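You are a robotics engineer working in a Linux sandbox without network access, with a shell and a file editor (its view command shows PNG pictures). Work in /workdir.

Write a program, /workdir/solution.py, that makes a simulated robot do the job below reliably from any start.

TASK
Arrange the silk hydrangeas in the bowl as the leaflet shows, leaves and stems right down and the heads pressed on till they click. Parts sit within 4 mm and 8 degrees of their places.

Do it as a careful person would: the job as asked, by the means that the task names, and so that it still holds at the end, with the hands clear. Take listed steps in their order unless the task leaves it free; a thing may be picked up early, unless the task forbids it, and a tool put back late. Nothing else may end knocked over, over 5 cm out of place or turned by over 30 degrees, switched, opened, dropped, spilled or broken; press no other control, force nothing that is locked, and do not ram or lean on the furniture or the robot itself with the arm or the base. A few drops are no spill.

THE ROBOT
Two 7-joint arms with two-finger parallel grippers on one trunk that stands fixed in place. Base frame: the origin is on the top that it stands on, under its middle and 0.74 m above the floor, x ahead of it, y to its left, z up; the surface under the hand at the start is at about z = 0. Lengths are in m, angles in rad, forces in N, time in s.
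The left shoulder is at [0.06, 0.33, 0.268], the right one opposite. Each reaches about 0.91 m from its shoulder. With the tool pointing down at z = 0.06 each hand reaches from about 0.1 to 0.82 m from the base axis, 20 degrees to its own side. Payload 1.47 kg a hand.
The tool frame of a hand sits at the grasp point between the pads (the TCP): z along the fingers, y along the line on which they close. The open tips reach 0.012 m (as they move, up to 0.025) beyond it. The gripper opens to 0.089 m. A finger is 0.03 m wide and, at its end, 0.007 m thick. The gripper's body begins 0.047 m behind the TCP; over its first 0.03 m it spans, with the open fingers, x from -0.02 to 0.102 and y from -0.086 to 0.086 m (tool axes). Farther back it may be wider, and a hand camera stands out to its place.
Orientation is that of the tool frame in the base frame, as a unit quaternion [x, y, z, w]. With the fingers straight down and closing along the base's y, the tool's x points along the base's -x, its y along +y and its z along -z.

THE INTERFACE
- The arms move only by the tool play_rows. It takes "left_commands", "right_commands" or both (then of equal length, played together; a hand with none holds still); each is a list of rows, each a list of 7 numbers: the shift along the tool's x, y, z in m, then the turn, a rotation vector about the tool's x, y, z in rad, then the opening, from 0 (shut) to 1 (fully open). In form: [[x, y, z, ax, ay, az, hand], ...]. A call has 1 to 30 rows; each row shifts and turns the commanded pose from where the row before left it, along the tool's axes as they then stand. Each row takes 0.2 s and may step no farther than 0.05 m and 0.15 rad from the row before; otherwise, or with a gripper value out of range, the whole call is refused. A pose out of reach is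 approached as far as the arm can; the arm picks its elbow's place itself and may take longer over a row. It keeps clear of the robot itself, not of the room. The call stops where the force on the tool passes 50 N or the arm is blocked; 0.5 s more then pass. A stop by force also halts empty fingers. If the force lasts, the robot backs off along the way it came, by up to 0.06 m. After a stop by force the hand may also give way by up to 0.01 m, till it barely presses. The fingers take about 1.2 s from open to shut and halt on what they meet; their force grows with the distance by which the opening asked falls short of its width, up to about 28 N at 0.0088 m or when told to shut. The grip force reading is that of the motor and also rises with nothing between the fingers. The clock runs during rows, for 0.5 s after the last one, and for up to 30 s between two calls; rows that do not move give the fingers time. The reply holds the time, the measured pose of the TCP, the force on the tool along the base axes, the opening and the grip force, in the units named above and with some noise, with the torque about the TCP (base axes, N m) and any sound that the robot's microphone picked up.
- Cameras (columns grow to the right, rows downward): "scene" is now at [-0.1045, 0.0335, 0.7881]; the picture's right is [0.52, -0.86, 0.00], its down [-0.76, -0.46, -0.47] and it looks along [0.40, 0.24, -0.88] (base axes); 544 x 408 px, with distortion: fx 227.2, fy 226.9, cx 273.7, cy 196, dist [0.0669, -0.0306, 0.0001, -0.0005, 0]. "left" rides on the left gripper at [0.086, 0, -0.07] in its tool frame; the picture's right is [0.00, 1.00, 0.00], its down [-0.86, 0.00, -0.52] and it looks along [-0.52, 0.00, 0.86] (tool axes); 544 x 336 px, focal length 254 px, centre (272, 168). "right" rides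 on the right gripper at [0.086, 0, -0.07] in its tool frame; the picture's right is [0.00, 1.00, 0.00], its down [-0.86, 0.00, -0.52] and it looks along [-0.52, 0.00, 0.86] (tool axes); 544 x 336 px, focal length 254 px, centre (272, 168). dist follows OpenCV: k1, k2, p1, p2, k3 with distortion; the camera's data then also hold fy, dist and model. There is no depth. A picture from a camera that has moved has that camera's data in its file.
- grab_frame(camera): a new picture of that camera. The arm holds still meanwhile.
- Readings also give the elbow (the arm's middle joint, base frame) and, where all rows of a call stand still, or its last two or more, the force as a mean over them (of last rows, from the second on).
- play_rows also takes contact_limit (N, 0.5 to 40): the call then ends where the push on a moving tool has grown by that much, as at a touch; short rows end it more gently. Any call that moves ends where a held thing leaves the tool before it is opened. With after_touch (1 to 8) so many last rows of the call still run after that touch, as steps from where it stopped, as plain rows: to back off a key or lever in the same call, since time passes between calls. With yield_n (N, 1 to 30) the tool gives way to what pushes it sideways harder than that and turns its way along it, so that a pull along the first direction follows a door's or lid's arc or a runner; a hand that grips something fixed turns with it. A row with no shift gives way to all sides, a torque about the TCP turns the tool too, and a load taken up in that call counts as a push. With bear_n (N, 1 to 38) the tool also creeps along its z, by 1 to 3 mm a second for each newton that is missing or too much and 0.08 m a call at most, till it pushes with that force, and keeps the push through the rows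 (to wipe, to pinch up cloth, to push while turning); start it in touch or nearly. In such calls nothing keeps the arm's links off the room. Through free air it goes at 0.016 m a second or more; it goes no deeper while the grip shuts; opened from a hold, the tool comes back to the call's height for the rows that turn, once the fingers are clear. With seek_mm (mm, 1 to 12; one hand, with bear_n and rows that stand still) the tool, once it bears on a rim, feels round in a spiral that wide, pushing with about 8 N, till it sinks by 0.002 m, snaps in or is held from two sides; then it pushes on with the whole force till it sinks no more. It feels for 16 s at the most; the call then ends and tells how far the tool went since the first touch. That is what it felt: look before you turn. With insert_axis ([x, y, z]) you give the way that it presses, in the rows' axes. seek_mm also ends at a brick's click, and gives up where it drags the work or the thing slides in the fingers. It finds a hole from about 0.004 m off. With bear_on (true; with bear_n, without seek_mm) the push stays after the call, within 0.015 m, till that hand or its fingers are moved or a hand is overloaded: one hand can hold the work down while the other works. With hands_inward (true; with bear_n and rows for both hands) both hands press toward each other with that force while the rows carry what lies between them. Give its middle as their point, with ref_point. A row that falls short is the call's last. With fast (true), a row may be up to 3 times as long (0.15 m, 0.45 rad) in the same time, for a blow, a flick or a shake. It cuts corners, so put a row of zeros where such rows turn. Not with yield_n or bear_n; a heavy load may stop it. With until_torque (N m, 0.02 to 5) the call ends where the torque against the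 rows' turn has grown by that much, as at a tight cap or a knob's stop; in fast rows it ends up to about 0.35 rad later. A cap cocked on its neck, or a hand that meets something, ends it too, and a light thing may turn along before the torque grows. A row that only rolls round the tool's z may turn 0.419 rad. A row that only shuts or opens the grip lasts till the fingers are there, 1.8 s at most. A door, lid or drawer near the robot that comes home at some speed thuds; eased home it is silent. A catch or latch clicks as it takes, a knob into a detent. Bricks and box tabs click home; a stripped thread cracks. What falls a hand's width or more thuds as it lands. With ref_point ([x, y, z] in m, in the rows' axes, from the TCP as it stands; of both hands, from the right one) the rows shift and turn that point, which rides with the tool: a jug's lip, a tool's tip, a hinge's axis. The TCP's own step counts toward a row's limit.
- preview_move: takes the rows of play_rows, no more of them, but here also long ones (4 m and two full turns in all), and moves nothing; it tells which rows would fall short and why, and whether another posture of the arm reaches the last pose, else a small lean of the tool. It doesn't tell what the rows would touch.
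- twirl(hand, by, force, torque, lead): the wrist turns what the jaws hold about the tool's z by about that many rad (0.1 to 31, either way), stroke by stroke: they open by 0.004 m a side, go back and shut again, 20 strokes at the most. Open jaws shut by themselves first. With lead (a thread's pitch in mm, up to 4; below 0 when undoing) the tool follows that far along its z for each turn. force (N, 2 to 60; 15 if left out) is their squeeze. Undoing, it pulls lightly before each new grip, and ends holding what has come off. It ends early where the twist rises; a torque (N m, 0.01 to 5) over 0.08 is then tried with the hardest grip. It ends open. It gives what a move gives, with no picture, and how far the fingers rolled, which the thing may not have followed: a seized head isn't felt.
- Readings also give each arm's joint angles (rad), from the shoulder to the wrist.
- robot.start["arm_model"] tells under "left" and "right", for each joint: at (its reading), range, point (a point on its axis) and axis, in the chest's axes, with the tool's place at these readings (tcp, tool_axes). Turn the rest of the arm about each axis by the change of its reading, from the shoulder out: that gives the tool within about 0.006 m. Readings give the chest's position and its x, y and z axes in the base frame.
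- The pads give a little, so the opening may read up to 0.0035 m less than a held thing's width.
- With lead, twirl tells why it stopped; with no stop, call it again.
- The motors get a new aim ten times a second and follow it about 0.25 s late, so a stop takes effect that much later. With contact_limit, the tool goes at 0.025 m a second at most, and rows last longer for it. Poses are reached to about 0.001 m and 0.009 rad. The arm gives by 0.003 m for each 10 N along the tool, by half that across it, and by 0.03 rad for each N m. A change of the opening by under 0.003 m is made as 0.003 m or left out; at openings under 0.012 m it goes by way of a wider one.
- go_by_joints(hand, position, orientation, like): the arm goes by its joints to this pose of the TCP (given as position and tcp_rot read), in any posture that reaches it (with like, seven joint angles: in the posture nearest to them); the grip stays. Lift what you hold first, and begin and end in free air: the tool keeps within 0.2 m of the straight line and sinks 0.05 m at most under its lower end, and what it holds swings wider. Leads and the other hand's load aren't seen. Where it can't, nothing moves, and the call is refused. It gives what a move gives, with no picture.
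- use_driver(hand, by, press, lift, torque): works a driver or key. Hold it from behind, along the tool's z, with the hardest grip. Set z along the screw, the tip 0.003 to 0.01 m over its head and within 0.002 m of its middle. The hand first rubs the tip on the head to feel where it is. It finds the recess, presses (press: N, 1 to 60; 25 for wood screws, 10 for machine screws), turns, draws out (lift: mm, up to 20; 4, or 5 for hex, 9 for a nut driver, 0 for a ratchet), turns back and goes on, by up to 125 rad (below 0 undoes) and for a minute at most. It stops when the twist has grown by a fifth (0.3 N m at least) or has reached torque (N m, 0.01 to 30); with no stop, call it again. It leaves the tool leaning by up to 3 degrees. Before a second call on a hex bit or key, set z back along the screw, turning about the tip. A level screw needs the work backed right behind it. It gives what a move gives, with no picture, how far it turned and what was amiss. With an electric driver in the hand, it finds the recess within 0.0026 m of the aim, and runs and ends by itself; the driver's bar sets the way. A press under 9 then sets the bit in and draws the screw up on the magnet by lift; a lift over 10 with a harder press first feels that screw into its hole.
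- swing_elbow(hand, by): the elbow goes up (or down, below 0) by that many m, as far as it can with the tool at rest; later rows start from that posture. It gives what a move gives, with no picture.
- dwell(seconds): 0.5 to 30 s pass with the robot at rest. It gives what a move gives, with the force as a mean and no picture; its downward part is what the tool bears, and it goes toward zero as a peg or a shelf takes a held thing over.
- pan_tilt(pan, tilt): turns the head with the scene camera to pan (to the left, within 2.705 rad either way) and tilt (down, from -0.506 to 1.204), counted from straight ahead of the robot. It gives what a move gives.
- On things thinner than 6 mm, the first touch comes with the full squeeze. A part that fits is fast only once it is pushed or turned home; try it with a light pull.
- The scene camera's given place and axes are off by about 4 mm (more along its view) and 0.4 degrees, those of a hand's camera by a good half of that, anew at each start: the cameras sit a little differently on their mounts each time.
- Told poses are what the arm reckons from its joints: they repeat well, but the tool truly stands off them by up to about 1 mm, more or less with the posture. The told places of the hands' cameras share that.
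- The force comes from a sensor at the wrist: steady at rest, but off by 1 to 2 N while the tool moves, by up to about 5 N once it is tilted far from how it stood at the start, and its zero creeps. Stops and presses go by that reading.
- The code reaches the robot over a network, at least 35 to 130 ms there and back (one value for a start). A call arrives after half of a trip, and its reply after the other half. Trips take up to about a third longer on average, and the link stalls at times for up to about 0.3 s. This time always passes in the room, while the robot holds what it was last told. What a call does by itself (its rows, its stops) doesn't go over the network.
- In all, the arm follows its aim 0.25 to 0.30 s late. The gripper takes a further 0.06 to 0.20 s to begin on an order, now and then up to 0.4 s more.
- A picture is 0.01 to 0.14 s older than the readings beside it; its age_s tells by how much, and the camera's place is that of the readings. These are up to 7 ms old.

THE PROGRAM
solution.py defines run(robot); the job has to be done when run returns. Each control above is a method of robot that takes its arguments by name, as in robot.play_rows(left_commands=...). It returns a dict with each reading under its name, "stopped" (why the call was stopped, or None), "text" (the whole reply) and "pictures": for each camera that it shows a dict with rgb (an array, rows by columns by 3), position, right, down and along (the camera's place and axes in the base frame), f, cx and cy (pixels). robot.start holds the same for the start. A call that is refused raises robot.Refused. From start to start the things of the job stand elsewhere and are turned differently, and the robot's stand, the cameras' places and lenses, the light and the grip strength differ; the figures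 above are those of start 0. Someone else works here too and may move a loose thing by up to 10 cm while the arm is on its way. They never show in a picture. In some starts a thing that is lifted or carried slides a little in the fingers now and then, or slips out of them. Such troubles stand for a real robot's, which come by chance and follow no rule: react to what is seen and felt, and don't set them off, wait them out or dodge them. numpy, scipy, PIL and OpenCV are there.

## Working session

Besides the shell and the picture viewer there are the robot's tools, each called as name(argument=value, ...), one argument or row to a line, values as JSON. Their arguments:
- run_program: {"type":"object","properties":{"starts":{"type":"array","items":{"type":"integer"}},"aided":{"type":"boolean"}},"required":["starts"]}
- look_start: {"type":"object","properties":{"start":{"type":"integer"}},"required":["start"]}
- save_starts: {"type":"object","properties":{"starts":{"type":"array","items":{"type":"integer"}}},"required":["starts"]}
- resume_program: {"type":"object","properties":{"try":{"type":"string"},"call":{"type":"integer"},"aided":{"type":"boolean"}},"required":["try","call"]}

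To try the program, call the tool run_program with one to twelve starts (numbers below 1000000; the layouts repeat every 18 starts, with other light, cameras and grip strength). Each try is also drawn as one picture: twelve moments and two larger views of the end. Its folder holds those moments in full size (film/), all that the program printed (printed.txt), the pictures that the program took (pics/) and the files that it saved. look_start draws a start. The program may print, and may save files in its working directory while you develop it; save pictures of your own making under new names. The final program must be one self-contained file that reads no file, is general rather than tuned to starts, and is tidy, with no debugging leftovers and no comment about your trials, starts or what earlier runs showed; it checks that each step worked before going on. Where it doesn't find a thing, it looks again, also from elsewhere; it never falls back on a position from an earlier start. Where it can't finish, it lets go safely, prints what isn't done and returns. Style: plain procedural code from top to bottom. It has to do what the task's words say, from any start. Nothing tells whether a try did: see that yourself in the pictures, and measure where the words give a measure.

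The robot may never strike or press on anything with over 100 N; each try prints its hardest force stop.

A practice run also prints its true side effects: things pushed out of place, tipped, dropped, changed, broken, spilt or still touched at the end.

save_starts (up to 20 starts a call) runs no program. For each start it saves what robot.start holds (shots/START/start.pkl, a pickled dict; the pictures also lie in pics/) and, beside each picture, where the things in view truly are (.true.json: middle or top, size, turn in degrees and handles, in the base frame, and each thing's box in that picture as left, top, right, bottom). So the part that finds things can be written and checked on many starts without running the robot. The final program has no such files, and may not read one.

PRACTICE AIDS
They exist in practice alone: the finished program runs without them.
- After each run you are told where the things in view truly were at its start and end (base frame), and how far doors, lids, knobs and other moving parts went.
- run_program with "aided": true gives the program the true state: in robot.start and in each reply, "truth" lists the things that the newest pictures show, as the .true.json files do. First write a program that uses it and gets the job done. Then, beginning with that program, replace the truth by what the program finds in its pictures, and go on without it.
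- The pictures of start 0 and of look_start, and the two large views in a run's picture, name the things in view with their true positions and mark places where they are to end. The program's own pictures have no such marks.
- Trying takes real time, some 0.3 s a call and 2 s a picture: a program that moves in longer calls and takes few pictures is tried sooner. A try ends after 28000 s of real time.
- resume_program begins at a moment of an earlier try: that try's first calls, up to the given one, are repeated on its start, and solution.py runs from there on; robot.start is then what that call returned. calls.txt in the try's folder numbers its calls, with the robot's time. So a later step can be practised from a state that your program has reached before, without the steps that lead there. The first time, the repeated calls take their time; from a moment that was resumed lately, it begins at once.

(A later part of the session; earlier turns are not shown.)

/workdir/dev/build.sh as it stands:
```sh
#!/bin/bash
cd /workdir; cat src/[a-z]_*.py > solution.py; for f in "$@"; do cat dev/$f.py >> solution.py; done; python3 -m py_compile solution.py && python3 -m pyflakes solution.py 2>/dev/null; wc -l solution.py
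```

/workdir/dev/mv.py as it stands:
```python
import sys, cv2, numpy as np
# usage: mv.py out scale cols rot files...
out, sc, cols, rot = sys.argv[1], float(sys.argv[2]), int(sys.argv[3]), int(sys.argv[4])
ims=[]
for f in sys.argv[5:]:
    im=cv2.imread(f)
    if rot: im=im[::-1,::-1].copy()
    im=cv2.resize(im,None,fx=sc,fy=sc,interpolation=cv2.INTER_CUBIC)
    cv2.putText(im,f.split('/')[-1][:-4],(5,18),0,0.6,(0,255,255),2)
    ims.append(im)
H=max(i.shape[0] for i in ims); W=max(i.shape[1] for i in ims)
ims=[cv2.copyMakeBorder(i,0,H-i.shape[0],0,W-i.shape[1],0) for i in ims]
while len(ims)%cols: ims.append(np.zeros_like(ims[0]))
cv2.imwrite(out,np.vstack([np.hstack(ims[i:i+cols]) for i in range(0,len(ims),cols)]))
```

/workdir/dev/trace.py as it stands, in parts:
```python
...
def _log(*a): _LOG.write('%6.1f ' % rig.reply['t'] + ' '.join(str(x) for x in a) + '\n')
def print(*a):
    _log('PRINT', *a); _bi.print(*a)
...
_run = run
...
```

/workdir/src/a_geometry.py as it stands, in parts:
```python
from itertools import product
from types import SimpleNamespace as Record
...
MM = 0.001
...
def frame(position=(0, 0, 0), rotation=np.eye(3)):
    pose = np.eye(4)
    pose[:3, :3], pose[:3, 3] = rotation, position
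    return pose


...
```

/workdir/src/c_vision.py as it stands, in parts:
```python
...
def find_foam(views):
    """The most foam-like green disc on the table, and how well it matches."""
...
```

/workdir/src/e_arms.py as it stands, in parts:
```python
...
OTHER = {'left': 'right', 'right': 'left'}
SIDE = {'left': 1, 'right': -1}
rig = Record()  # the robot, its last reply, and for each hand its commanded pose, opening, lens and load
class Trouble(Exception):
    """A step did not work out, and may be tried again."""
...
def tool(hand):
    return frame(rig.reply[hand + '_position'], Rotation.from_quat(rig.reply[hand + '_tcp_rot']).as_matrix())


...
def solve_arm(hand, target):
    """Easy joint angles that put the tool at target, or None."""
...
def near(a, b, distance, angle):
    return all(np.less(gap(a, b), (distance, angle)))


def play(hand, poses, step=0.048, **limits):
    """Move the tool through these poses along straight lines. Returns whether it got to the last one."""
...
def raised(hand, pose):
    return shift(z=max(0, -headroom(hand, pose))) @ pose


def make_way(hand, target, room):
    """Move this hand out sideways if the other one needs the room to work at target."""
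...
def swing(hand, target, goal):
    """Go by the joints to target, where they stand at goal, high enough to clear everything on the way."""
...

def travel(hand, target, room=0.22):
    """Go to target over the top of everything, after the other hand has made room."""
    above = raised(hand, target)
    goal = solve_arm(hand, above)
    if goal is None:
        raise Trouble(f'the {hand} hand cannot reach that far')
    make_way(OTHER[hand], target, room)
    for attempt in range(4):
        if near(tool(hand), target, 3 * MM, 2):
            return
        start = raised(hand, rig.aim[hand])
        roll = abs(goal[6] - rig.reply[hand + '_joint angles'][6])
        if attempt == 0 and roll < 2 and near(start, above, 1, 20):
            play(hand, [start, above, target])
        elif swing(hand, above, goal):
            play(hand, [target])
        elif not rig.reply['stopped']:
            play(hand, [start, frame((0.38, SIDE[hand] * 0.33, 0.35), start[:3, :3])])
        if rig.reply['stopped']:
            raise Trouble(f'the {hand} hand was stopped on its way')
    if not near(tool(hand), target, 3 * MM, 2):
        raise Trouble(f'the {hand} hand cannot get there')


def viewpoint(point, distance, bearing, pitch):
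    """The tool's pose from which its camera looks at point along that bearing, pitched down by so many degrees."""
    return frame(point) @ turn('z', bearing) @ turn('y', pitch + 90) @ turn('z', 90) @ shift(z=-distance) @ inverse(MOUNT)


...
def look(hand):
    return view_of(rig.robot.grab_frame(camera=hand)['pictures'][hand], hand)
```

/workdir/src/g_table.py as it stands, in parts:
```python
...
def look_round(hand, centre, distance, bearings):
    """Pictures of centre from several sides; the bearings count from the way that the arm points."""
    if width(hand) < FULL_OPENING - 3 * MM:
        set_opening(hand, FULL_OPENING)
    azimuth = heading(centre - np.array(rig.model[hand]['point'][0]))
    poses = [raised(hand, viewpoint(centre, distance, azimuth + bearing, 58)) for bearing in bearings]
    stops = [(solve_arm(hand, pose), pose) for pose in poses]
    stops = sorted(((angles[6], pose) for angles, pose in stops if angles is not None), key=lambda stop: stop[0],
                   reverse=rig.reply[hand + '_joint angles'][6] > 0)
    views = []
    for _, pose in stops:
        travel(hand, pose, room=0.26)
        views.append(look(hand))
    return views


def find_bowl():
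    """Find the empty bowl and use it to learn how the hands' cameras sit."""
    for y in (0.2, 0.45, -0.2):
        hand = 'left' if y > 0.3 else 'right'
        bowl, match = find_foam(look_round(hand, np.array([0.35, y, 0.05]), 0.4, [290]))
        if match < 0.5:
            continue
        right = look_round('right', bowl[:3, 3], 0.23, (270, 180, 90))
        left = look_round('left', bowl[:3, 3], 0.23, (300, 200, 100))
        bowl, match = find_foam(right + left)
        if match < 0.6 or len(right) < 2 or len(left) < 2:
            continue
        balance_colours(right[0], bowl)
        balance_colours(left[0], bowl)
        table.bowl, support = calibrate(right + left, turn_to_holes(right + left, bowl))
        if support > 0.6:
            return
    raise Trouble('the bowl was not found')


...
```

View /workdir/runs/010_start1/film.png

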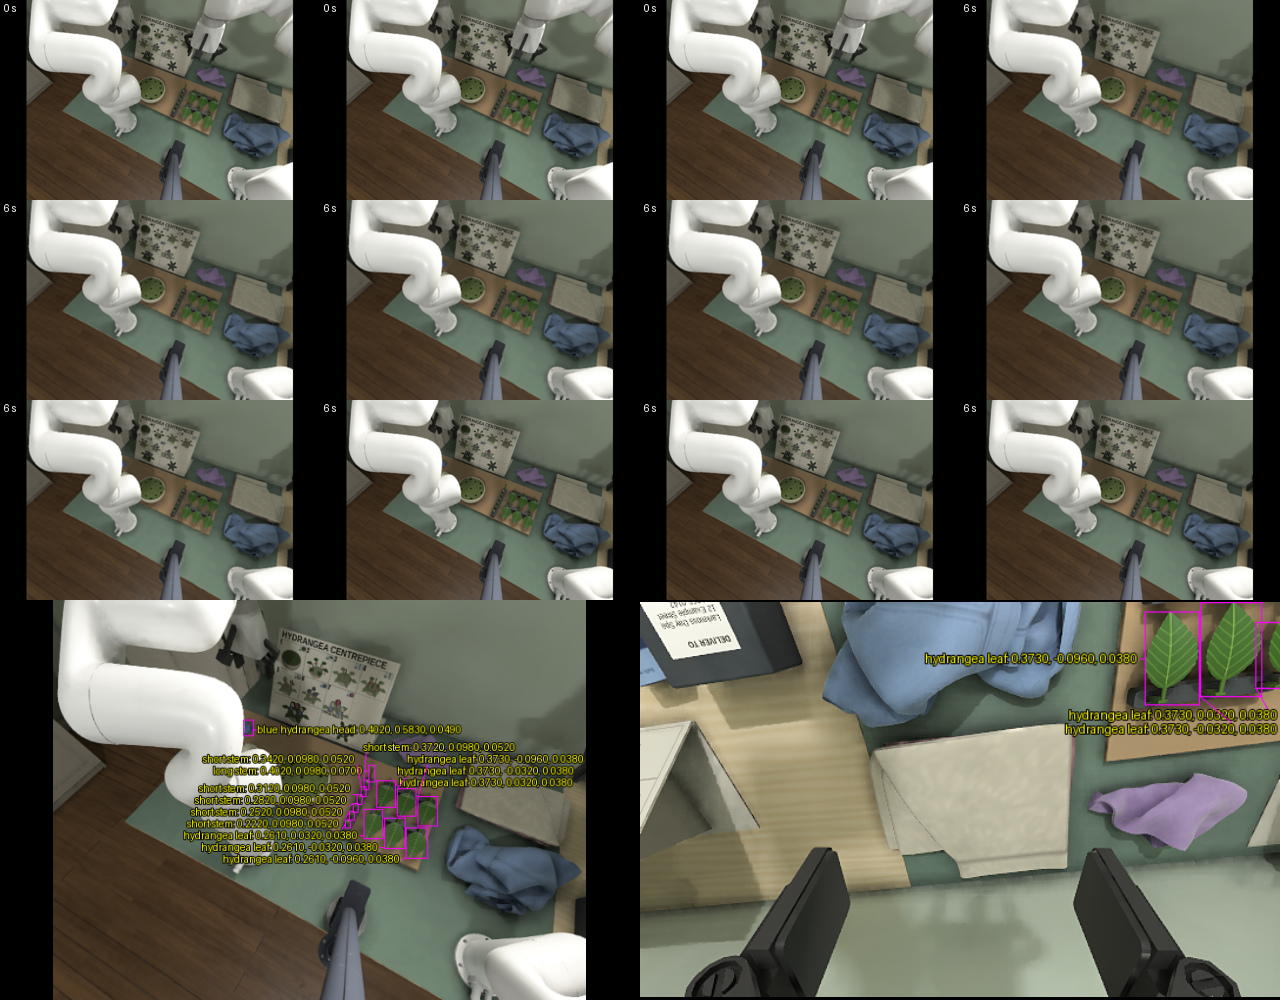

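```bash
cd /workdir; cat dev/e5.py | head -70; cat dev/e6.py
```

```text
import builtins
OUT = []
def print(*a):
    OUT.append(' '.join(str(x) for x in a))
KNOWN = []
def track(r):
    for t in r.get('truth') or []:
        if 'yaw' not in t: continue
        if any(k in t['name'] for k in ('bowl', 'board', 'leaflet')):
            key = (t['name'], tuple(t['centre']))
            if key not in KNOWN:
                KNOWN.append(key); print('  SEEN', r.get('t'), key, t['yaw'])

def rel(h, name, tag):
    r = S['r']; p, R = pose(h); track(r)
    T = [t for t in r['truth'] if name in t['name'] and t['name'] != 'leaflet']
    t = min(T, key=lambda t: np.linalg.norm(t['centre'] - p))
    print('  %s %.1f z %.4f rel' % (tag, r['t'], p[2]), R.T @ (t['centre'] - p) * 1000, 'tilt', t['tilt'], 'c', t['centre'], 'op', r[h + '_opening'], r[h + '_grip_force'], 'F', r[h + '_force'], 'err', err(h))
    return R.T @ (t['centre'] - p), t

def resync(h, g):
    play(h, [[0, 0, 0, 0, 0, 0, g]])
    S['cmd'][h] = pose(h); S['grip'][h] = g

def one(h, name, src, g, dst, yaw, depth, force, tilt=0, yaw0=-180):
    print(name, src * 1000)
    path(h, [dict(p=(*src[:2], 0.21), yaw=yaw0, g=g), dict(p=src + np.array([0, 0, 0.05]), tilt=tilt)])
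    snap(h, name + ' pre')
    path(h, [dict(p=src, step=0.02, tilt=tilt), dict(p=src, g=0, tilt=tilt)])
    a, t = rel(h, name, 'shut')
    r = path(h, [dict(p=src + np.array([0, 0, 0.03]), step=0.015, tilt=tilt), dict(p=(*src[:2], 0.21))])
    b, t = rel(h, name, 'up')
    if not r['stopped']:
        r = path(h, [dict(p=(*dst[:2], 0.21), yaw=yaw), dict(p=dst)])
    snap(h, name + ' over')
    b, t = rel(h, name, 'over')
    if np.linalg.norm(a - b) > 0.0025 or r['stopped']: print('  SLIP', (b - a) * 1000, r['stopped'])
    if r['stopped']:
        resync(h, g)
        S['yaw'][h] = yaw
        p, R = pose(h); y = np.degrees(np.arctan2(-R[1, 0], -R[0, 0])); S['yaw'][h] = y - 360 if y > -20 else y
        path(h, [dict(p=(p[0], p[1], 0.22))]); snap(h, 'lost'); snap('scene', 'lost'); rel(h, name, 'lost')
        return False
    n = int(depth / 0.004)
    play(h, [[0, 0, depth / n, 0, 0, 0, 0]] * n, contact_limit=force)
    b, t = rel(h, name, 'in')
    play(h, [[0, 0, 0, 0, 0, 0, g]] + [[0, 0, -0.03, 0, 0, 0, g]] * 2)
    resync(h, g)
    rel(h, name, 'free')
    p, R = pose(h); S['cmd'][h] = (p, R)
    path(h, [dict(p=(p[0], p[1], 0.21))])
    return True

def ring(r, a, z): return np.array([0.297 + r * np.cos(np.radians(a)), 0.2875 + r * np.sin(np.radians(a)), z])

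def job(robot):
    begin(robot)
    B = (0.297, 0.2875, 0.074)
    path('left', [dict(p=(0.35, 0.58, 0.28), yaw=-40)])
    view('right', (0.37, -0.05, 0.02), 0.34, -90, 80, 'survey')
    leaves = [t for t in snap('scene', 'survey')['truth'] if t['name'] == 'hydrangea leaf']
    view('right', B, 0.2, -30, 70, 'bowl'); view('right', B, 0.17, -120, 59, 'bowl'); view('right', B, 0.22, -210, 59, 'bowl')
    view('right', (0.37, -0.05, 0.02), 0.3, -180, 70, 'survey', via=[dict(p=(0.35, 0.1, 0.25))])
    for t in leaves:
        if t['tilt'] != 4:
            for yaw in (-270, -180, -90, 0):
                view('right', t['centre'], 0.2, yaw, 55, 'loose')
            path('right', [dict(p=(0.35, -0.1, 0.25), yaw=0)])
    path('right', [dict(p=(0.3, -0.36, 0.3))])
    view('left', (0.32, 0.583, 0.05), 0.26, -40, 80, 'heads')
import builtins
OUT = []
def print(*a):
    OUT.append(' '.join(str(x) for x in a))
def settle(tag):
    print(tag, 'err0', err('left'), 'rot', np.degrees(Rot.from_matrix(S['cmd']['left'][1].T @ pose('left')[1]).as_rotvec()))
    for i in range(3):
        S['r'] = S['robot'].dwell(seconds=0.5)
        print('    ', S['r']['t'], err('left'), np.degrees(Rot.from_matrix(S['cmd']['left'][1].T @ pose('left')[1]).as_rotvec()))
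def both(tag):
    snap('right', tag); snap('left', tag)
def job(robot):
    import os
    print(os.getpid(), os.cpu_count(), os.getcwd())
    t0 = time.process_time(); w0 = time.time(); a = np.random.rand(2000000); [np.sort(a) for i in range(20)]; print('cpu', time.process_time() - t0, time.time() - w0)
    begin(robot); h = 'left'
    B = (0.297, 0.2875, 0.074)
    path('left', [dict(p=(0.35, 0.58, 0.28), yaw=-40)])
    view('right', B, 0.22, -30, 70, 'bowl'); view('right', B, 0.22, -120, 59, 'bowl'); view('right', B, 0.22, -240, 50, 'bowl')
    path('right', [dict(p=(0.36, -0.25, 0.25), yaw=-270)])
    view('right', (0.36, -0.08, 0.2), 0.26, -270, 0, 'empty')
    view('left', B, 0.2, -60, 70, 'bowl'); view('left', B, 0.17, -150, 59, 'bowl'); view('left', B, 0.18, -260, 50, 'bowl')
    for yaw, g in ((-90, 1), (-90, 0.75), (-90, 0.3), (-90, 0.12), (-180, 0.12)):
        path(h, [dict(p=(0.36, -0.04, 0.15), yaw=yaw, g=g)] + [dict(p=(0.36, -0.04, 0.15))] * 4); snap('right', 'grip')
    def pick(src, g, tilt, yaw):
        path(h, [dict(p=(*src[:2], 0.21), yaw=yaw, g=g), dict(p=src + np.array([0, 0, 0.05]), tilt=tilt)])
        settle('pre')
        path(h, [dict(p=src, step=0.02, tilt=tilt), dict(p=src, g=0, tilt=tilt)])
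        path(h, [dict(p=src + np.array([0, 0, 0.03]), step=0.015, tilt=tilt), dict(p=(*src[:2], 0.21))])
    def put(dst, yaw, depth, force, g, tag):
        path(h, [dict(p=(*dst[:2], 0.21), yaw=yaw), dict(p=dst)])
        settle('over'); both(tag + ' over')
        for d in ((0.0005, 0, 0), (-0.0005, 0.0005, 0), (0, -0.0005, 0)):
            path(h, [dict(p=S['cmd'][h][0] + d)]); print('  step', d, err(h))
        n = int(depth / 0.004)
        for k in range(2):
            r = play(h, [[0, 0, depth / n, 0, 0, 0, 0]] * (n // 2), contact_limit=force); print('  down', err(h), r['stopped'])
            if r['stopped']: break
        play(h, [[0, 0, 0, 0, 0, 0, g]] + [[0, 0, -0.03, 0, 0, 0, g]] * 2)
        play(h, [[0, 0, 0, 0, 0, 0, g]]); S['cmd'][h] = pose(h); S['grip'][h] = g
        both(tag + ' done')
        p = pose(h)[0]; path(h, [dict(p=(p[0], p[1], 0.21))])
    def ring(r, a, z): return np.array([0.297 + r * np.cos(np.radians(a)), 0.2875 + r * np.sin(np.radians(a)), z])
    pick(np.array([0.419, 0.032, 0.074]), 0.3, -3.5, -180)
    for yaw in (-180, -90, -10):
        path(h, [dict(p=(0.36, -0.08, 0.21), yaw=yaw)]); settle('station'); both('leaf held')
    put(ring(0.0697, -30, 0.136), -30, 0.032, 10, 0.3, 'leaf')
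    view('right', (0.33, 0.1, 0.18), 0.26, -270, 10, 'empty')
    pick(np.array([0.372, 0.098, 0.082]), 0.3, 0, -180)
    path(h, [dict(p=(0.33, 0.08, 0.21))]); both('stem held')
    put(ring(0.06, 240, 0.144), -120, 0.04, 6, 0.3, 'stem')
    view('right', (0.3, 0.28, 0.17), 0.26, -270, 10, 'empty')
    pick(np.array([0.322, 0.503, 0.066]), 0.75, 0, -135)
    path(h, [dict(p=(0.3, 0.26, 0.21), yaw=-180)]); both('head held')
    put(ring(0.06, 240, 0.163), -210, 0.032, 22, 0.75, 'head')
def run(robot):
    try: job(robot)
    except Exception as e:
        import traceback; print(traceback.format_exc())
    print(WALL)
    open('out.txt', 'w').write('\n'.join(OUT))
    save()
```

```bash
cd /workdir; python3 - <<'E'
import pickle,numpy as np,json,glob
for s in range(18):
    d=pickle.load(open(f'shots/{s}/start.pkl','rb'))
    print(s,np.round(d['left_position'],2),np.round(d['left_tcp_rot'],2),np.round(d['right_position'],2),np.round(d['right_tcp_rot'],2),np.round(d['chest position'],3))
names={}
for f in glob.glob('shots/*/pics/*.true.json'):
    for t in json.load(open(f)) if isinstance(json.load(open(f)),list) else json.load(open(f)).get('things',[]):
        names.setdefault(t['name'],[]).append(t)
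for n,T in names.items():
    if 'hydrangea' in n or 'stem' in n: continue
    print(n,len(T),{k:v for k,v in T[0].items() if k in('centre','middle','size','top')})
E
python3 dev/mv.py dev/v.png 1 3 0 shots/0/pics/000_scene.png shots/0/pics/000_left.png shots/0/pics/000_right.png shots/5/pics/000_scene.png shots/5/pics/000_left.png shots/5/pics/000_right.png
```

```text
0 [0.4  0.52 0.29] [0. 1. 0. 0.] [0.32 0.03 0.37] [0. 1. 0. 0.] [-0.    -0.     0.268]
1 [0.42 0.48 0.31] [-0.  1. -0.  0.] [0.38 0.07 0.36] [0. 1. 0. 0.] [0.    0.    0.268]
2 [0.07 0.73 0.36] [0. 1. 0. 0.] [0.39 0.07 0.31] [-0.  1.  0.  0.] [0.    0.    0.268]
3 [0.36 0.4  0.33] [0. 1. 0. 0.] [0.38 0.07 0.37] [ 0.  1. -0.  0.] [-0.     0.     0.268]
4 [0.38 0.52 0.35] [0. 1. 0. 0.] [0.39 0.05 0.29] [0. 1. 0. 0.] [-0.     0.     0.268]
5 [0.34 0.53 0.39] [-0.  1. -0.  0.] [0.39 0.05 0.3 ] [0. 1. 0. 0.] [-0.    -0.     0.268]
6 [0.07 0.73 0.37] [0. 1. 0. 0.] [0.39 0.04 0.3 ] [0. 1. 0. 0.] [-0.    -0.     0.268]
7 [0.38 0.54 0.38] [ 0.  1. -0. -0.] [0.39 0.03 0.36] [-0.  1. -0.  0.] [ 0.    -0.     0.268]
8 [0.39 0.54 0.38] [ 0.  1.  0. -0.] [0.46 0.08 0.29] [0. 1. 0. 0.] [ 0.    -0.     0.268]
9 [0.36 0.53 0.37] [0. 1. 0. 0.] [0.38 0.07 0.33] [ 0.  1. -0.  0.] [-0.     0.     0.268]
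10 [0.38 0.52 0.33] [-0.  1.  0. -0.] [0.46 0.   0.34] [-0.  1.  0.  0.] [-0.    -0.     0.268]
11 [0.07 0.73 0.31] [ 0.  1. -0.  0.] [0.39 0.02 0.39] [0. 1. 0. 0.] [ 0.    -0.     0.268]
12 [0.34 0.41 0.35] [0. 1. 0. 0.] [0.46 0.03 0.31] [0. 1. 0. 0.] [ 0.    -0.     0.268]
13 [0.35 0.53 0.35] [0. 1. 0. 0.] [0.51 0.03 0.3 ] [-0.  1.  0.  0.] [0.    0.    0.268]
14 [0.43 0.47 0.28] [ 0.  1.  0. -0.] [0.46 0.   0.3 ] [0. 1. 0. 0.] [ 0.    -0.     0.268]
15 [0.37 0.47 0.36] [-0.  1.  0.  0.] [0.39 0.03 0.31] [0. 1. 0. 0.] [0.    0.    0.268]
16 [0.36 0.47 0.32] [0. 1. 0. 0.] [0.46 0.01 0.36] [0. 1. 0. 0.] [0.    0.    0.268]
17 [0.39 0.51 0.28] [0. 1. 0. 0.] [0.46 0.02 0.35] [0. 1. 0. 0.] [-0.     0.     0.268]
flower bowl 15 {'centre': [0.297, 0.288, 0.046], 'size': [0.178, 0.175, 0.063]}
leaflet 9 {'centre': [0.63, 0.348, 0.133], 'size': [0.42, 0.193, 0.265]}
purple face cloth 12 {'centre': [0.606, -0.021, 0.027]}
flower work board 3 {'centre': [0.357, 0.288, 0.019], 'size': [0.84, 0.31, 0.038]}
```

View /workdir/dev/v.png

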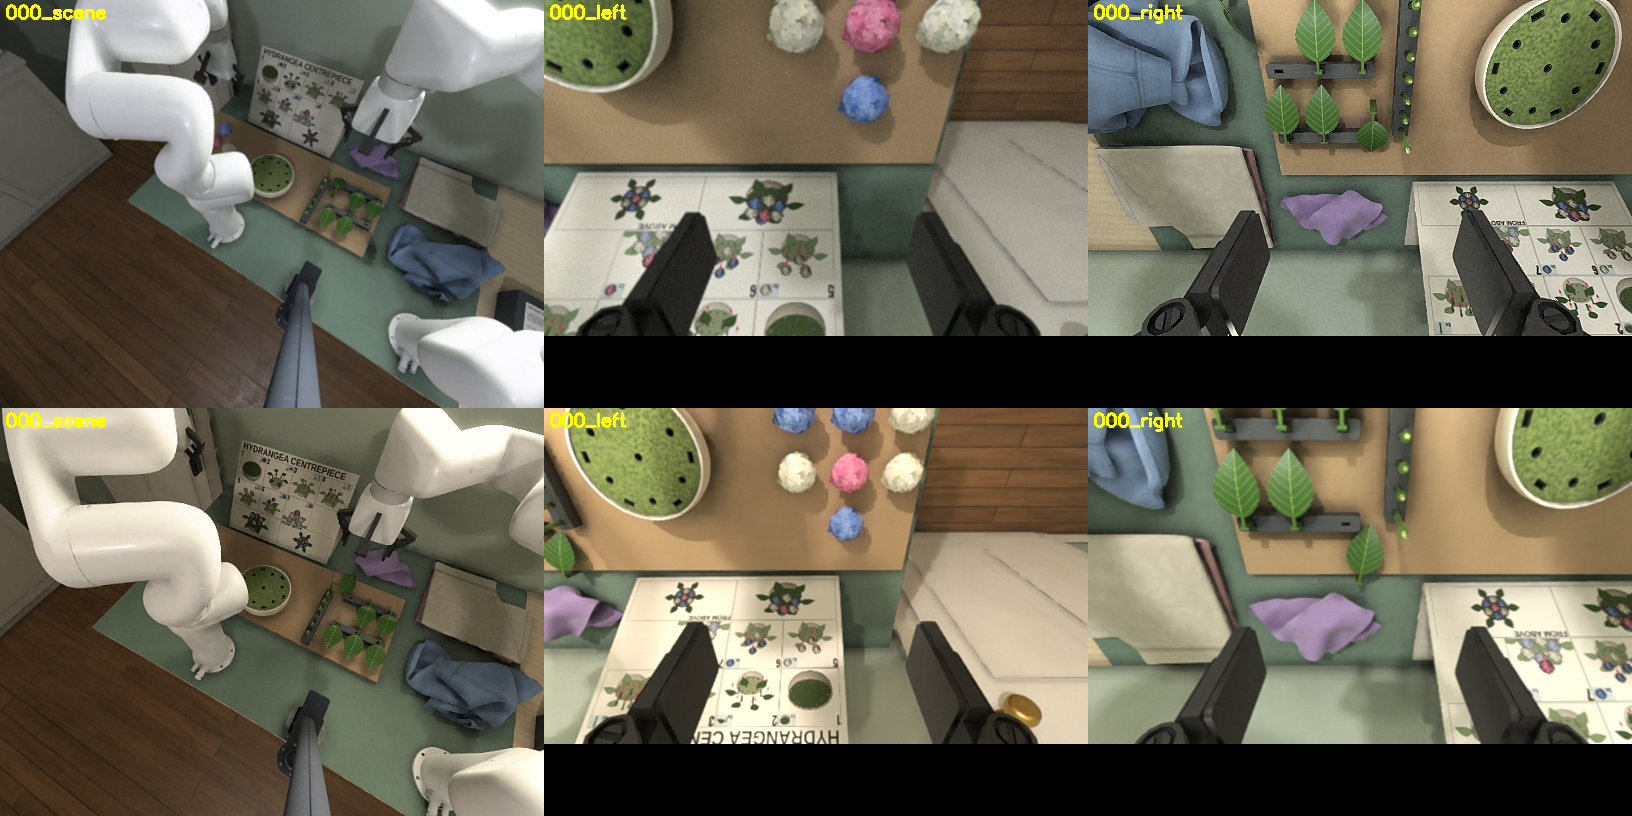

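```bash
cd /workdir; python3 - <<'E'
import re
p='src/e_arms.py'; s=open(p).read()
a=s.index('def travel('); b=s.index('def viewpoint(')
s=s[:a]+'''def travel(hand, target, room=0.22):
    """Go to target over the top of everything, after the other hand has made so much room, or more if need be."""
    above = raised(hand, target)
    goal = solve_arm(hand, above)
    if goal is None:
        raise Trouble(f'the {hand} hand cannot reach that far')
    for attempt in range(4):
        if room:
            make_way(OTHER[hand], target, room + 0.06 * attempt)
        if attempt == 3:
            play(hand, [raised(hand, rig.aim[hand]), frame((0.38, SIDE[hand] * 0.33, 0.35), rig.aim[hand][:3, :3])])
        start = raised(hand, rig.aim[hand])
        roll = abs(goal[6] - rig.reply[hand + '_joint angles'][6])
        if near(tool(hand), target, 3 * MM, 2):
            return
        if attempt % 2 == 0 and roll < 2 and near(start, above, 1, 20):
            play(hand, [start, above, target])
        elif swing(hand, above, goal):
            play(hand, [target])
        if rig.reply['stopped']:
            raise Trouble(f'the {hand} hand was stopped on its way')
        if near(tool(hand), target, 4 * MM, 2):
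            return
    raise Trouble(f'the {hand} hand cannot get there')


'''+s[b:]
s=s.replace("room=-1","room=0")
open(p,'w').write(s)
p='src/h_handling.py'; s=open(p).read(); s=s.replace("room=-1","room=0"); open(p,'w').write(s)
p='src/g_table.py'; s=open(p).read()
s=s.replace('''        travel(hand, pose, room=0.26)
        views.append(look(hand))
''','''        with suppress(Trouble):
            travel(hand, pose, room=0.26 if hand == 'left' else 0.36)
            views.append(look(hand))
''')
s=s.replace('''    for y in (0.2, 0.45, -0.2):
        hand = 'left' if y > 0.3 else 'right'
        bowl, match = find_foam(look_round(hand, np.array([0.35, y, 0.05]), 0.4, [290]))
        if match < 0.5:
            continue
        right = look_round('right', bowl[:3, 3], 0.23, (270, 180, 90))
        left = look_round('left', bowl[:3, 3], 0.23, (300, 200, 100))
''','''    for hand, y in (('left', 0.3), ('right', 0.0), ('left', 0.55), ('right', -0.3)):
        bowl, match = find_foam(look_round(hand, np.array([0.35, y, 0.05]), 0.36, [295]))
        if match < 0.5:
            continue
        left = look_round('left', bowl[:3, 3], 0.23, (295, 200, 100))
        right = look_round('right', bowl[:3, 3], 0.23, (250, 160, 70))
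''')
open(p,'w').write(s)
p='src/a_geometry.py'; s=open(p).read(); s=s.replace("from itertools import product","from contextlib import suppress\nfrom itertools import product"); open(p,'w').write(s)
p='dev/trace.py'; s=open(p).read()
s=s.replace('''def run(robot):
    try: _run(robot)''','''class _Proxy:
    def __init__(self, robot): self._r = robot
    def __getattr__(self, n):
        f = getattr(self._r, n)
        if n not in ('go_by_joints', 'play_rows'): return f
        def g(**k):
            try: return f(**k)
            except self._r.Refused as e:
                _log('  REFUSED', n, str(e)[:200]); raise
        return g
def run(robot):
    try: _run(_Proxy(robot))''')
open(p,'w').write(s)
E
dev/build.sh trace
```

```text
1238 solution.py
```

run_program(
  starts=[1,2],
  aided=true,
)

```text
start 1: the program ran to its end; ended at 1175 s after 849 calls; force stops 0; side effects: none; picture: runs/011_start1/film.png
truly, at the start (base frame, m): hydrangea leaf middle [0.373, 0.032, 0.038], turned 180.0 degrees; hydrangea leaf middle [0.373, -0.032, 0.038], turned 180.0 degrees; hydrangea leaf middle [0.373, -0.096, 0.038], turned 180.0 degrees; hydrangea leaf middle [0.261, 0.032, 0.038], turned 180.0 degrees; hydrangea leaf middle [0.261, -0.032, 0.038], turned 180.0 degrees; hydrangea leaf middle [0.261, -0.096, 0.038], turned 180.0 degrees; long stem middle [0.402, 0.098, 0.07], turned -90.0 degrees; short stem middle [0.222, 0.098, 0.052], turned -90.0 degrees; short stem middle [0.252, 0.098, 0.052], turned -90.0 degrees; short stem middle [0.282, 0.098, 0.052], turned -90.0 degrees; short stem middle [0.312, 0.098, 0.052], turned -90.0 degrees; short stem middle [0.342, 0.098, 0.052], turned -90.0 degrees; short stem middle [0.372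, 0.098, 0.052], turned -90.0 degrees; pink hydrangea head middle [0.322, 0.583, 0.049], turned -90.0 degrees; blue hydrangea head middle [0.402, 0.583, 0.049], turned -90.0 degrees; white hydrangea head middle [0.322, 0.663, 0.049], turned -90.0 degrees
truly, at the end (base frame, m): hydrangea leaf middle [0.399, 0.229, 0.074], turned -30.0 degrees; hydrangea leaf middle [0.297, 0.406, 0.074], turned 90.0 degrees; hydrangea leaf middle [0.399, 0.346, 0.074], turned 30.0 degrees; hydrangea leaf middle [0.195, 0.346, 0.074], turned 150.0 degrees; hydrangea leaf middle [0.298, 0.17, 0.074], turned -90.0 degrees; hydrangea leaf middle [0.195, 0.229, 0.074], turned -150.0 degrees; long stem middle [0.297, 0.288, 0.099], turned -90.0 degrees; short stem middle [0.32, -0.146, 0.005], turned 92.0 degrees; short stem middle [0.357, 0.288, 0.081], turned -150.0 degrees; short stem middle [0.267, 0.236, 0.081], turned -179.0 degrees; short stem middle [0.237, 0.288, 0.081], turned 90.0 degrees; short stem middle [0.267, 0.34, 0.081], turned -90.0 degrees; short stem middle [0.327, 0.34, 0.081], turned -66.0 degrees; blue hydrangea head middle [0.242, 0.503, 0.049], turned -90.0 degrees; purple face cloth middle [0.606, -0.021, 0.027], its own corners [[0.63, 0.092, 0.003], [0.665, -0.027, 0.005], [0.569, -0.134, 0.003], [0.666, 0.001, 0.039]], 22% lying open; flower work board middle [0.357, 0.288, 0.019], turned -90.0 degrees
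Trying again: the leaf shifted in the fingers.
Trying again: the leaf shifted in the fingers.
Trying again: the leaf shifted in the fingers.
Trying again: the leaf shifted in the fingers.
Trying again: the leaf shifted in the fingers.
Trying again: the leaf shifted in the fingers.
Trying again: the leaf shifted in the fingers.
Trying again: the leaf shifted in the fingers.
Trying again: the leaf shifted in the fingers.
Trying again: the short stem shifted in the fingers.
Trying again: the left hand missed the short stem.
Trying again: the left hand missed the short stem.
Trying again: the short stem shifted in the right hand.
Trying again: the left hand missed the short stem.
Trying again: the left hand missed the short stem.
Trying again: the short stem shifted in the right hand.
Trying again: the left hand missed the short stem.
Trying again: the left hand missed the short stem.
Trying again: the left hand missed the short stem.
Trying again: the short stem shifted in the right hand.
Trying again: the left hand missed the short stem.
Trying again: the right hand was stopped on its way.
Giving up: a short stem could not be seated.
Not in place: short stem, white head, white head, white head, blue head, blue head, blue head, pink head.

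start 2: the program ran to its end; ended at 349 s after 242 calls; force stops 0; side effects: none; picture: runs/011_start2/film.png
truly, at the start (base frame, m): hydrangea leaf middle [0.373, 0.032, 0.038], turned 180.0 degrees; hydrangea leaf middle [0.373, -0.032, 0.038], turned 180.0 degrees; hydrangea leaf middle [0.373, -0.096, 0.038], turned 180.0 degrees; hydrangea leaf middle [0.261, 0.032, 0.038], turned 180.0 degrees; hydrangea leaf middle [0.261, -0.032, 0.038], turned 180.0 degrees; hydrangea leaf middle [0.261, -0.096, 0.038], turned 180.0 degrees; long stem middle [0.402, 0.098, 0.07], turned -90.0 degrees; short stem middle [0.222, 0.098, 0.052], turned -90.0 degrees; short stem middle [0.252, 0.098, 0.052], turned -90.0 degrees; short stem middle [0.282, 0.098, 0.052], turned -90.0 degrees; short stem middle [0.312, 0.098, 0.052], turned -90.0 degrees; short stem middle [0.342, 0.098, 0.052], turned -90.0 degrees; short stem middle [0.372, 0.098, 0.052], turned -90.0 degrees; pink hydrangea head middle [0.322, 0.583, 0.049], turned -90.0 degrees; white hydrangea head middle [0.242, 0.663, 0.049], turned -90.0 degrees; blue hydrangea head middle [0.402, 0.583, 0.049], turned -90.0 degrees
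truly, at the end (base frame, m): hydrangea leaf middle [0.373, 0.032, 0.038], turned 180.0 degrees; hydrangea leaf middle [0.373, -0.032, 0.038], turned 180.0 degrees; hydrangea leaf middle [0.373, -0.096, 0.038], turned 180.0 degrees; hydrangea leaf middle [0.386, 0.485, 0.023], turned -176.0 degrees; hydrangea leaf middle [0.261, -0.032, 0.038], turned 180.0 degrees; hydrangea leaf middle [0.261, -0.096, 0.038], turned 180.0 degrees; long stem middle [0.402, 0.098, 0.07], turned -90.0 degrees; short stem middle [0.222, 0.098, 0.052], turned -90.0 degrees; short stem middle [0.252, 0.098, 0.052], turned -90.0 degrees; short stem middle [0.282, 0.098, 0.052], turned -90.0 degrees; short stem middle [0.312, 0.098, 0.052], turned -90.0 degrees; short stem middle [0.342, 0.098, 0.052], turned -90.0 degrees; short stem middle [0.372, 0.098, 0.052], turned -90.0 degrees; pink hydrangea head middle [0.322, 0.583, 0.049], turned -90.0 degrees; white hydrangea head middle [0.242, 0.663, 0.049], turned -90.0 degrees; blue hydrangea head middle [0.402, 0.583, 0.049], turned -90.0 degrees
Giving up: a leaf could not be seated.
Not in place: leaf, leaf, leaf, leaf, leaf, leaf, long stem, short stem, short stem, short stem, short stem, short stem, short stem, white head, white head, white head, blue head, blue head, blue head, pink head.
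```

```bash
cd /workdir; head -120 runs/011_start1/out.txt | cut -c1-200
```

```text
   1.9 foam 0.9104946255683899 [300. 288.  72.]
  19.1 foam 0.9091869592666626 [300. 288.  72.]
  19.1 calibrate [297.  287.6  73.3] 0.18 0.85 [-0.2 -0.3 -0. ] [-5.4  1.2] [-9.3  2. ]
  19.1 survey [357.  -32.4  73.3] view 6 cpu 1
  29.6    found leaf 0.82 [265.3 -32.3  50.7] 4 ERR [ 0.6 -0.4 -1.7] tilt 3.9/4
  29.6    found leaf 0.80 [265.3  31.5  50.6] 4 ERR [ 0.6 -0.5 -1.7] tilt 3.7/4
  29.6    found leaf 0.79 [265.2 -96.1  50.3] 3 ERR [ 0.3 -0.1 -2. ] tilt 3.2/4
  29.6    found leaf 0.78 [377.   31.3  50.6] 3 ERR [ 0.1 -0.7 -1.7] tilt 3.4/4
  29.6    found leaf 0.77 [377.  -32.5  50.7] 4 ERR [ 0.3 -0.7 -1.7] tilt 3.9/4
  29.6    found leaf 0.75 [377.  -96.2  50.5] 4 ERR [ 0.2 -0.1 -1.9] tilt 3.8/4
  29.6    found long stem 0.64 [401.8  97.4  95.1] 1 ERR [ 0.1 -0.8 -2.3] tilt 0.8/0
  29.6    found short stem 0.56 [372.2  97.2  60.2] 1 ERR [ 0.1 -0.8 -1.3] tilt 0.5/0
  29.6    found short stem 0.56 [342.2  97.3  60.7] 1 ERR [ 0.2 -0.6 -0.8] tilt 0.7/0
  29.6    found short stem 0.54 [312.3  97.1  60.3] 1 ERR [ 0.5 -0.9 -1.2] tilt 0.8/0
  29.6    found short stem 0.56 [252.5  97.3  60.8] 0 ERR [ 0.5 -0.7 -0.7] tilt 0.3/0
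  29.6    found short stem 0.51 [282.3  97.3  60.4] 0 ERR [ 0.3 -0.7 -1.1] tilt 0.2/0
  29.6    found short stem 0.46 [222.6  97.2  52.3] 177 ERR [ 1.1 -0.9  9.8] tilt 177.2/0
  29.6 PICK leaf ('left', 0, 0, [265.0, 32.0, 51.0], 'tilt 4')
  43.5    refit pick_up v10 1 0.76 [ 0.1 -0.3  0.2  0.3  0.3  0.1] ERR [ 0.5 -0.2 -1.6] tilt 4.0/4
  43.5    refit pick_up v10 5 0.80 [ 0.  -0.1 -0.   0.1  0.   0.1] ERR [ 0.5 -0.4 -1.8] tilt 3.7/4
  48.3    close left True 10.8 27.7 [ 0.6  2.7 -0.2]
  57.8    tie [1.2 0.  0.6]
  57.8    hold inspect v12 2 0.52 [-1.  -0.4  1.3 -0.7  0.1 -0.1] ERR [ 0.9 -0.1  0. ] tilt 0.3/0
  57.8    hold inspect v12 1 0.67 [-1.3 -0.2 -1.8 -0.3 -1.8 -0. ] ERR [ 2.8 -0.  -0.4] tilt 1.7/0
  57.8 HANDOVER left
  65.7    hold hand_over v14 2 0.49 [ 1.2  0.  -0.7 -0.1 -1.1  0.1] ERR [ 0.6  0.8 -1. ] tilt 44.8/45
  71.1    close right True 5.3 26.5 [0.6 0.  0.2]
  73.4   handed over
  81.8    tie [-0.  0.  0.]
  81.8    hold inspect v16 2 0.71 [ 0.8 -0.3  0.9 -0.   1.1  0.1] ERR [ 0.9 -0.4 -0.3] tilt 89.8/89
  81.8    hold inspect v16 1 0.53 [-0.  -0.2  0.1  0.4 -0.   0.6] ERR [ 0.8 -0.5 -0.2] tilt 90.2/89
  81.8 HANDOVER right
  90.7    hold hand_over v18 2 0.62 [-1.5 -0.5 -0.2 -0.9 -0.9  0.6] ERR [0.6 0.2 0.1] tilt 44.5/44
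  95.3    close left True 11.2 28.2 [ 0.1 -0.4 -0.2]
  97.5   handed over
 104.7    tie [0.7 0.  0.5]
 104.7    hold inspect v20 2 0.45 [-0.5 -0.   0.8 -0.2  1.6  0.1] ERR [ 1.  -0.1  0. ] tilt 1.4/1
 104.7    hold inspect v20 1 0.67 [-1.7 -0.1 -2.1 -0.1 -2.4  0.1] ERR [ 3.6 -0.1 -0.2] tilt 1.2/1
 104.7 HANDOVER left
 112.3    hold hand_over v22 2 0.45 [ 1.3 -0.3 -1.7 -0.3 -1.6 -0.4] ERR [ 0.3 -0.1 -0.7] tilt 44.7/45
 116.9    close right True 5.3 26.5 [ 0.4 -0.1  0.3]
 119.2   handed over
 127.7    tie [-0.  0.  0.]
 127.7    hold inspect v24 2 0.72 [ 0.6  0.1  0.9 -0.1  1.  -0.3] ERR [ 0.5 -0.4 -0.6] tilt 89.7/89
 127.7    hold inspect v24 1 0.51 [ 0.  -0.5  0.1  0.4  0.   0.7] ERR [ 0.6 -0.5 -0.7] tilt 90.1/89
 127.7 HANDOVER right
 136.7    hold hand_over v26 2 0.64 [-0.3 -2.9  0.2 -2.5 -0.8  2. ] ERR [ 0.3 -1.4  0.5] tilt 42.5/41
 141.3    close left True 11.2 28.2 [ 0.3 -1.3  0.1]
 143.5   handed over
 150.7    tie [ 1.2 -0.   0.4]
 150.7    hold inspect v28 2 0.47 [-0.7 -0.3  0.5 -0.5  0.8  0.2] ERR [ 0.8 -0.9 -0.6] tilt 0.9/1
 150.7    hold inspect v28 1 0.68 [-0.6 -0.1  0.2 -0.3  0.3  0.1] ERR [ 1.3 -1.  -0.6] tilt 1.3/1
 150.7 HANDOVER left
 158.3    hold hand_over v30 2 0.49 [ 1.2  0.  -0.9  0.2 -1.4 -0.6] ERR [ 0.7 -0.2  0.1] tilt 44.9/45
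 162.9    close right True 4.8 26.4 [ 0.1 -0.5  0.2]
 165.2   handed over
 173.6    tie [0. 0. 0.]
 173.6    hold inspect v32 2 0.68 [ 0.3 -0.2  0.9 -0.5  1.  -1. ] ERR [ 1.   0.1 -0.5] tilt 89.6/89
 173.6    hold inspect v32 1 0.48 [-0.1 -0.1  0.   0.4 -0.1  0.6] ERR [ 0.9 -0.  -0.3] tilt 90.1/89
 173.6 HANDOVER right
 182.6    hold hand_over v34 2 0.67 [-1.4 -2.8  0.3 -3.  -0.5 -0.1] ERR [ 0.6  0.  -0. ] tilt 41.8/41
 187.1    close left True 11.2 28.1 [ 0.1 -0.6 -0.3]
 189.4   handed over
 196.5    tie [1.  0.  0.2]
 196.5    hold inspect v36 2 0.47 [-0.7 -0.5  0.4 -0.8  0.5  0.3] ERR [ 1.4 -0.2 -0.2] tilt 0.6/1
 196.5    hold inspect v36 1 0.67 [-0.8 -0.1 -2.2  0.  -1.6 -0.1] ERR [ 2.8 -0.  -1.1] tilt 1.2/1
 196.5 HANDOVER left
 204.1    hold hand_over v38 2 0.48 [ 1.5  0.1 -0.9 -0.  -0.9  0. ] ERR [-0.   0.1 -0.3] tilt 44.4/45
 208.9    close right True 4.8 26.2 [ 0.2 -0.3  0.3]
 211.2   handed over
 219.6    tie [ 0.  0. -0.]
 219.6    hold inspect v40 2 0.71 [ 0.2 -1.3  0.7 -0.2  0.8  0.2] ERR [ 0.8 -0.6 -1. ] tilt 89.9/89
 219.6    hold inspect v40 1 0.55 [ 0.  -0.3 -0.   0.3 -0.1  0.5] ERR [ 0.7 -0.7 -1.1] tilt 90.3/89
 219.6 HANDOVER right
 228.1    hold hand_over v42 2 0.63 [-1.1 -0.3 -0.1 -0.7 -0.7  0.8] ERR [ 0.8 -0.3 -0.1] tilt 44.1/44
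 232.7    close left True 10.8 27.9 [-0.4 -0.3 -0.3]
 235.7   handed over
 243.5    tie [1.  0.  0.5]
 243.5    hold inspect v44 2 0.46 [-0.6 -0.3  1.  -0.8  0.4  0.1] ERR [ 1.5 -0.   0.2] tilt 0.9/1
 243.5    hold inspect v44 1 0.65 [-1.5  0.  -1.7  0.2 -1.4  0.2] ERR [ 3.5 -0.1 -0.5] tilt 1.3/1
 243.5 HANDOVER left
 251.3    hold hand_over v46 2 0.48 [ 1.6  0.  -1.1 -0.1 -0.7 -0. ] ERR [0.1 0.1 0. ] tilt 44.4/45
 256.8    close right True 5.3 26.6 [0.1 0.7 0.2]
 259.0   handed over
 267.3    tie [ 0. -0. -0.]
 267.3    hold inspect v48 2 0.67 [ 0.4 -0.6  0.9 -0.3  1.  -0.5] ERR [ 0.8 -0.9 -0.7] tilt 89.9/89
 267.3    hold inspect v48 1 0.51 [-0.2 -0.  -0.   0.3 -0.1  0.2] ERR [ 0.5 -1.  -0.7] tilt 90.2/89
 267.3 HANDOVER right
 276.1    hold hand_over v50 2 0.63 [-1.  -0.6 -0.2 -1.  -0.7  0.2] ERR [ 0.2 -0.2 -0.7] tilt 44.0/44
 280.6    close left True 10.8 27.9 [-0.7 -0.5 -0.3]
 283.0   handed over
 290.3    tie [ 1.2 -0.   0.3]
 290.3    hold inspect v52 2 0.50 [-1.6 -0.1  0.4 -0.3  2.8  0.3] ERR [1.  0.4 0.2] tilt 2.8/3
 290.3    hold inspect v52 1 0.71 [-0.4 -0.2 -0.1 -0.4  0.1  0.1] ERR [1.4 0.3 0.1] tilt 2.9/3
 290.3   put_in [-62.0, 36.0, -20.0] yaw 150
 294.2    hold put_in v53 1 0.85 [ 0.2 -0.  -0.7  0.2 -0.3 -0.2] ERR [ 0.6 -0.1 -0.3] tilt 0.2/0
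 297.4    sink 7 high 1.3 False [ 0.1 -0.2] [-1.  -0.1  0.3] True
 300.2    refit put_in v54 1 0.72 [ 1.1  0.4 -0.1  0.5  2.9 -0. ] ERR [ 0.4 -0.7  0.9] tilt 3.0/3
 300.2 PICK leaf ('left', 0, 0, [265.0, -96.0, 50.0], 'tilt 3')
 305.5    refit pick_up v55 1 0.74 [-0.2 -0.1 -0.2 -0.2  0.6  0.3] ERR [ 0.7  0.1 -2.3] tilt 3.9/4
 305.5    refit pick_up v55 5 0.80 [-0.  -0.  -0.1  0.1  0.   0.1] ERR [ 0.3 -0.1 -2.1] tilt 3.3/4
 310.3    close left True 10.8 27.9 [-0.5 -0.2 -0.1]
 315.0    tie [0.9 0.  0. ]
 315.0    hold inspect v57 2 0.43 [-0.9 -0.3  1.6 -0.4 -0.4 -0.3] ERR [ 1.5  0.4 -0.6] tilt 0.3/1
 315.0    hold inspect v57 1 0.53 [-0.7  0.  -2.2  0.3 -1.2 -0.1] ERR [ 2.6  0.5 -1.8] tilt 1.3/1
 315.0 HANDOVER left
 324.1    hold hand_over v59 2 0.51 [ 0.1 -0.1 -0.6 -0.1  1.3 -0. ] ERR [ 0.5  0.6 -0.9] tilt 44.7/45
 328.7    close right True 5.3 26.0 [ 0.3 -0.4  0.3]
 331.8   handed over
 340.0    tie [ 0. -0. -0.]
 340.0    hold inspect v61 2 0.69 [ 0.6 -0.3  0.9 -0.1  0.9  0.3] ERR [ 0.5 -0.2 -0.1] tilt 89.7/89
 340.0    hold inspect v61 1 0.48 [-0.1 -0.3  0.   0.2  0.   0. ] ERR [ 0.4 -0.3 -0.4] tilt 89.9/89
 340.0 HANDOVER right
 348.9    hold hand_over v63 2 0.63 [-1.4 -0.6 -0.2 -0.7 -0.8  0.6] ERR [0.5 0.4 0.2] tilt 44.0/44
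 353.5    close left True 11.2 28.2 [-0.3 -0.4  0. ]
 355.9   handed over
 362.9    tie [0.8 0.  0.3]
 362.9    hold inspect v65 2 0.48 [-0.8 -0.3  0.8 -0.6  1.4  0.2] ERR [ 0.6 -1.  -0.4] tilt 1.4/1
 362.9    hold inspect v65 1 0.69 [-0.6 -0.2 -0.2 -0.2 -0.3  0. ] ERR [ 1.4 -1.  -0.4] tilt 1.2/1
 362.9   put_in [-62.0, -36.0, -20.0] yaw -150
```

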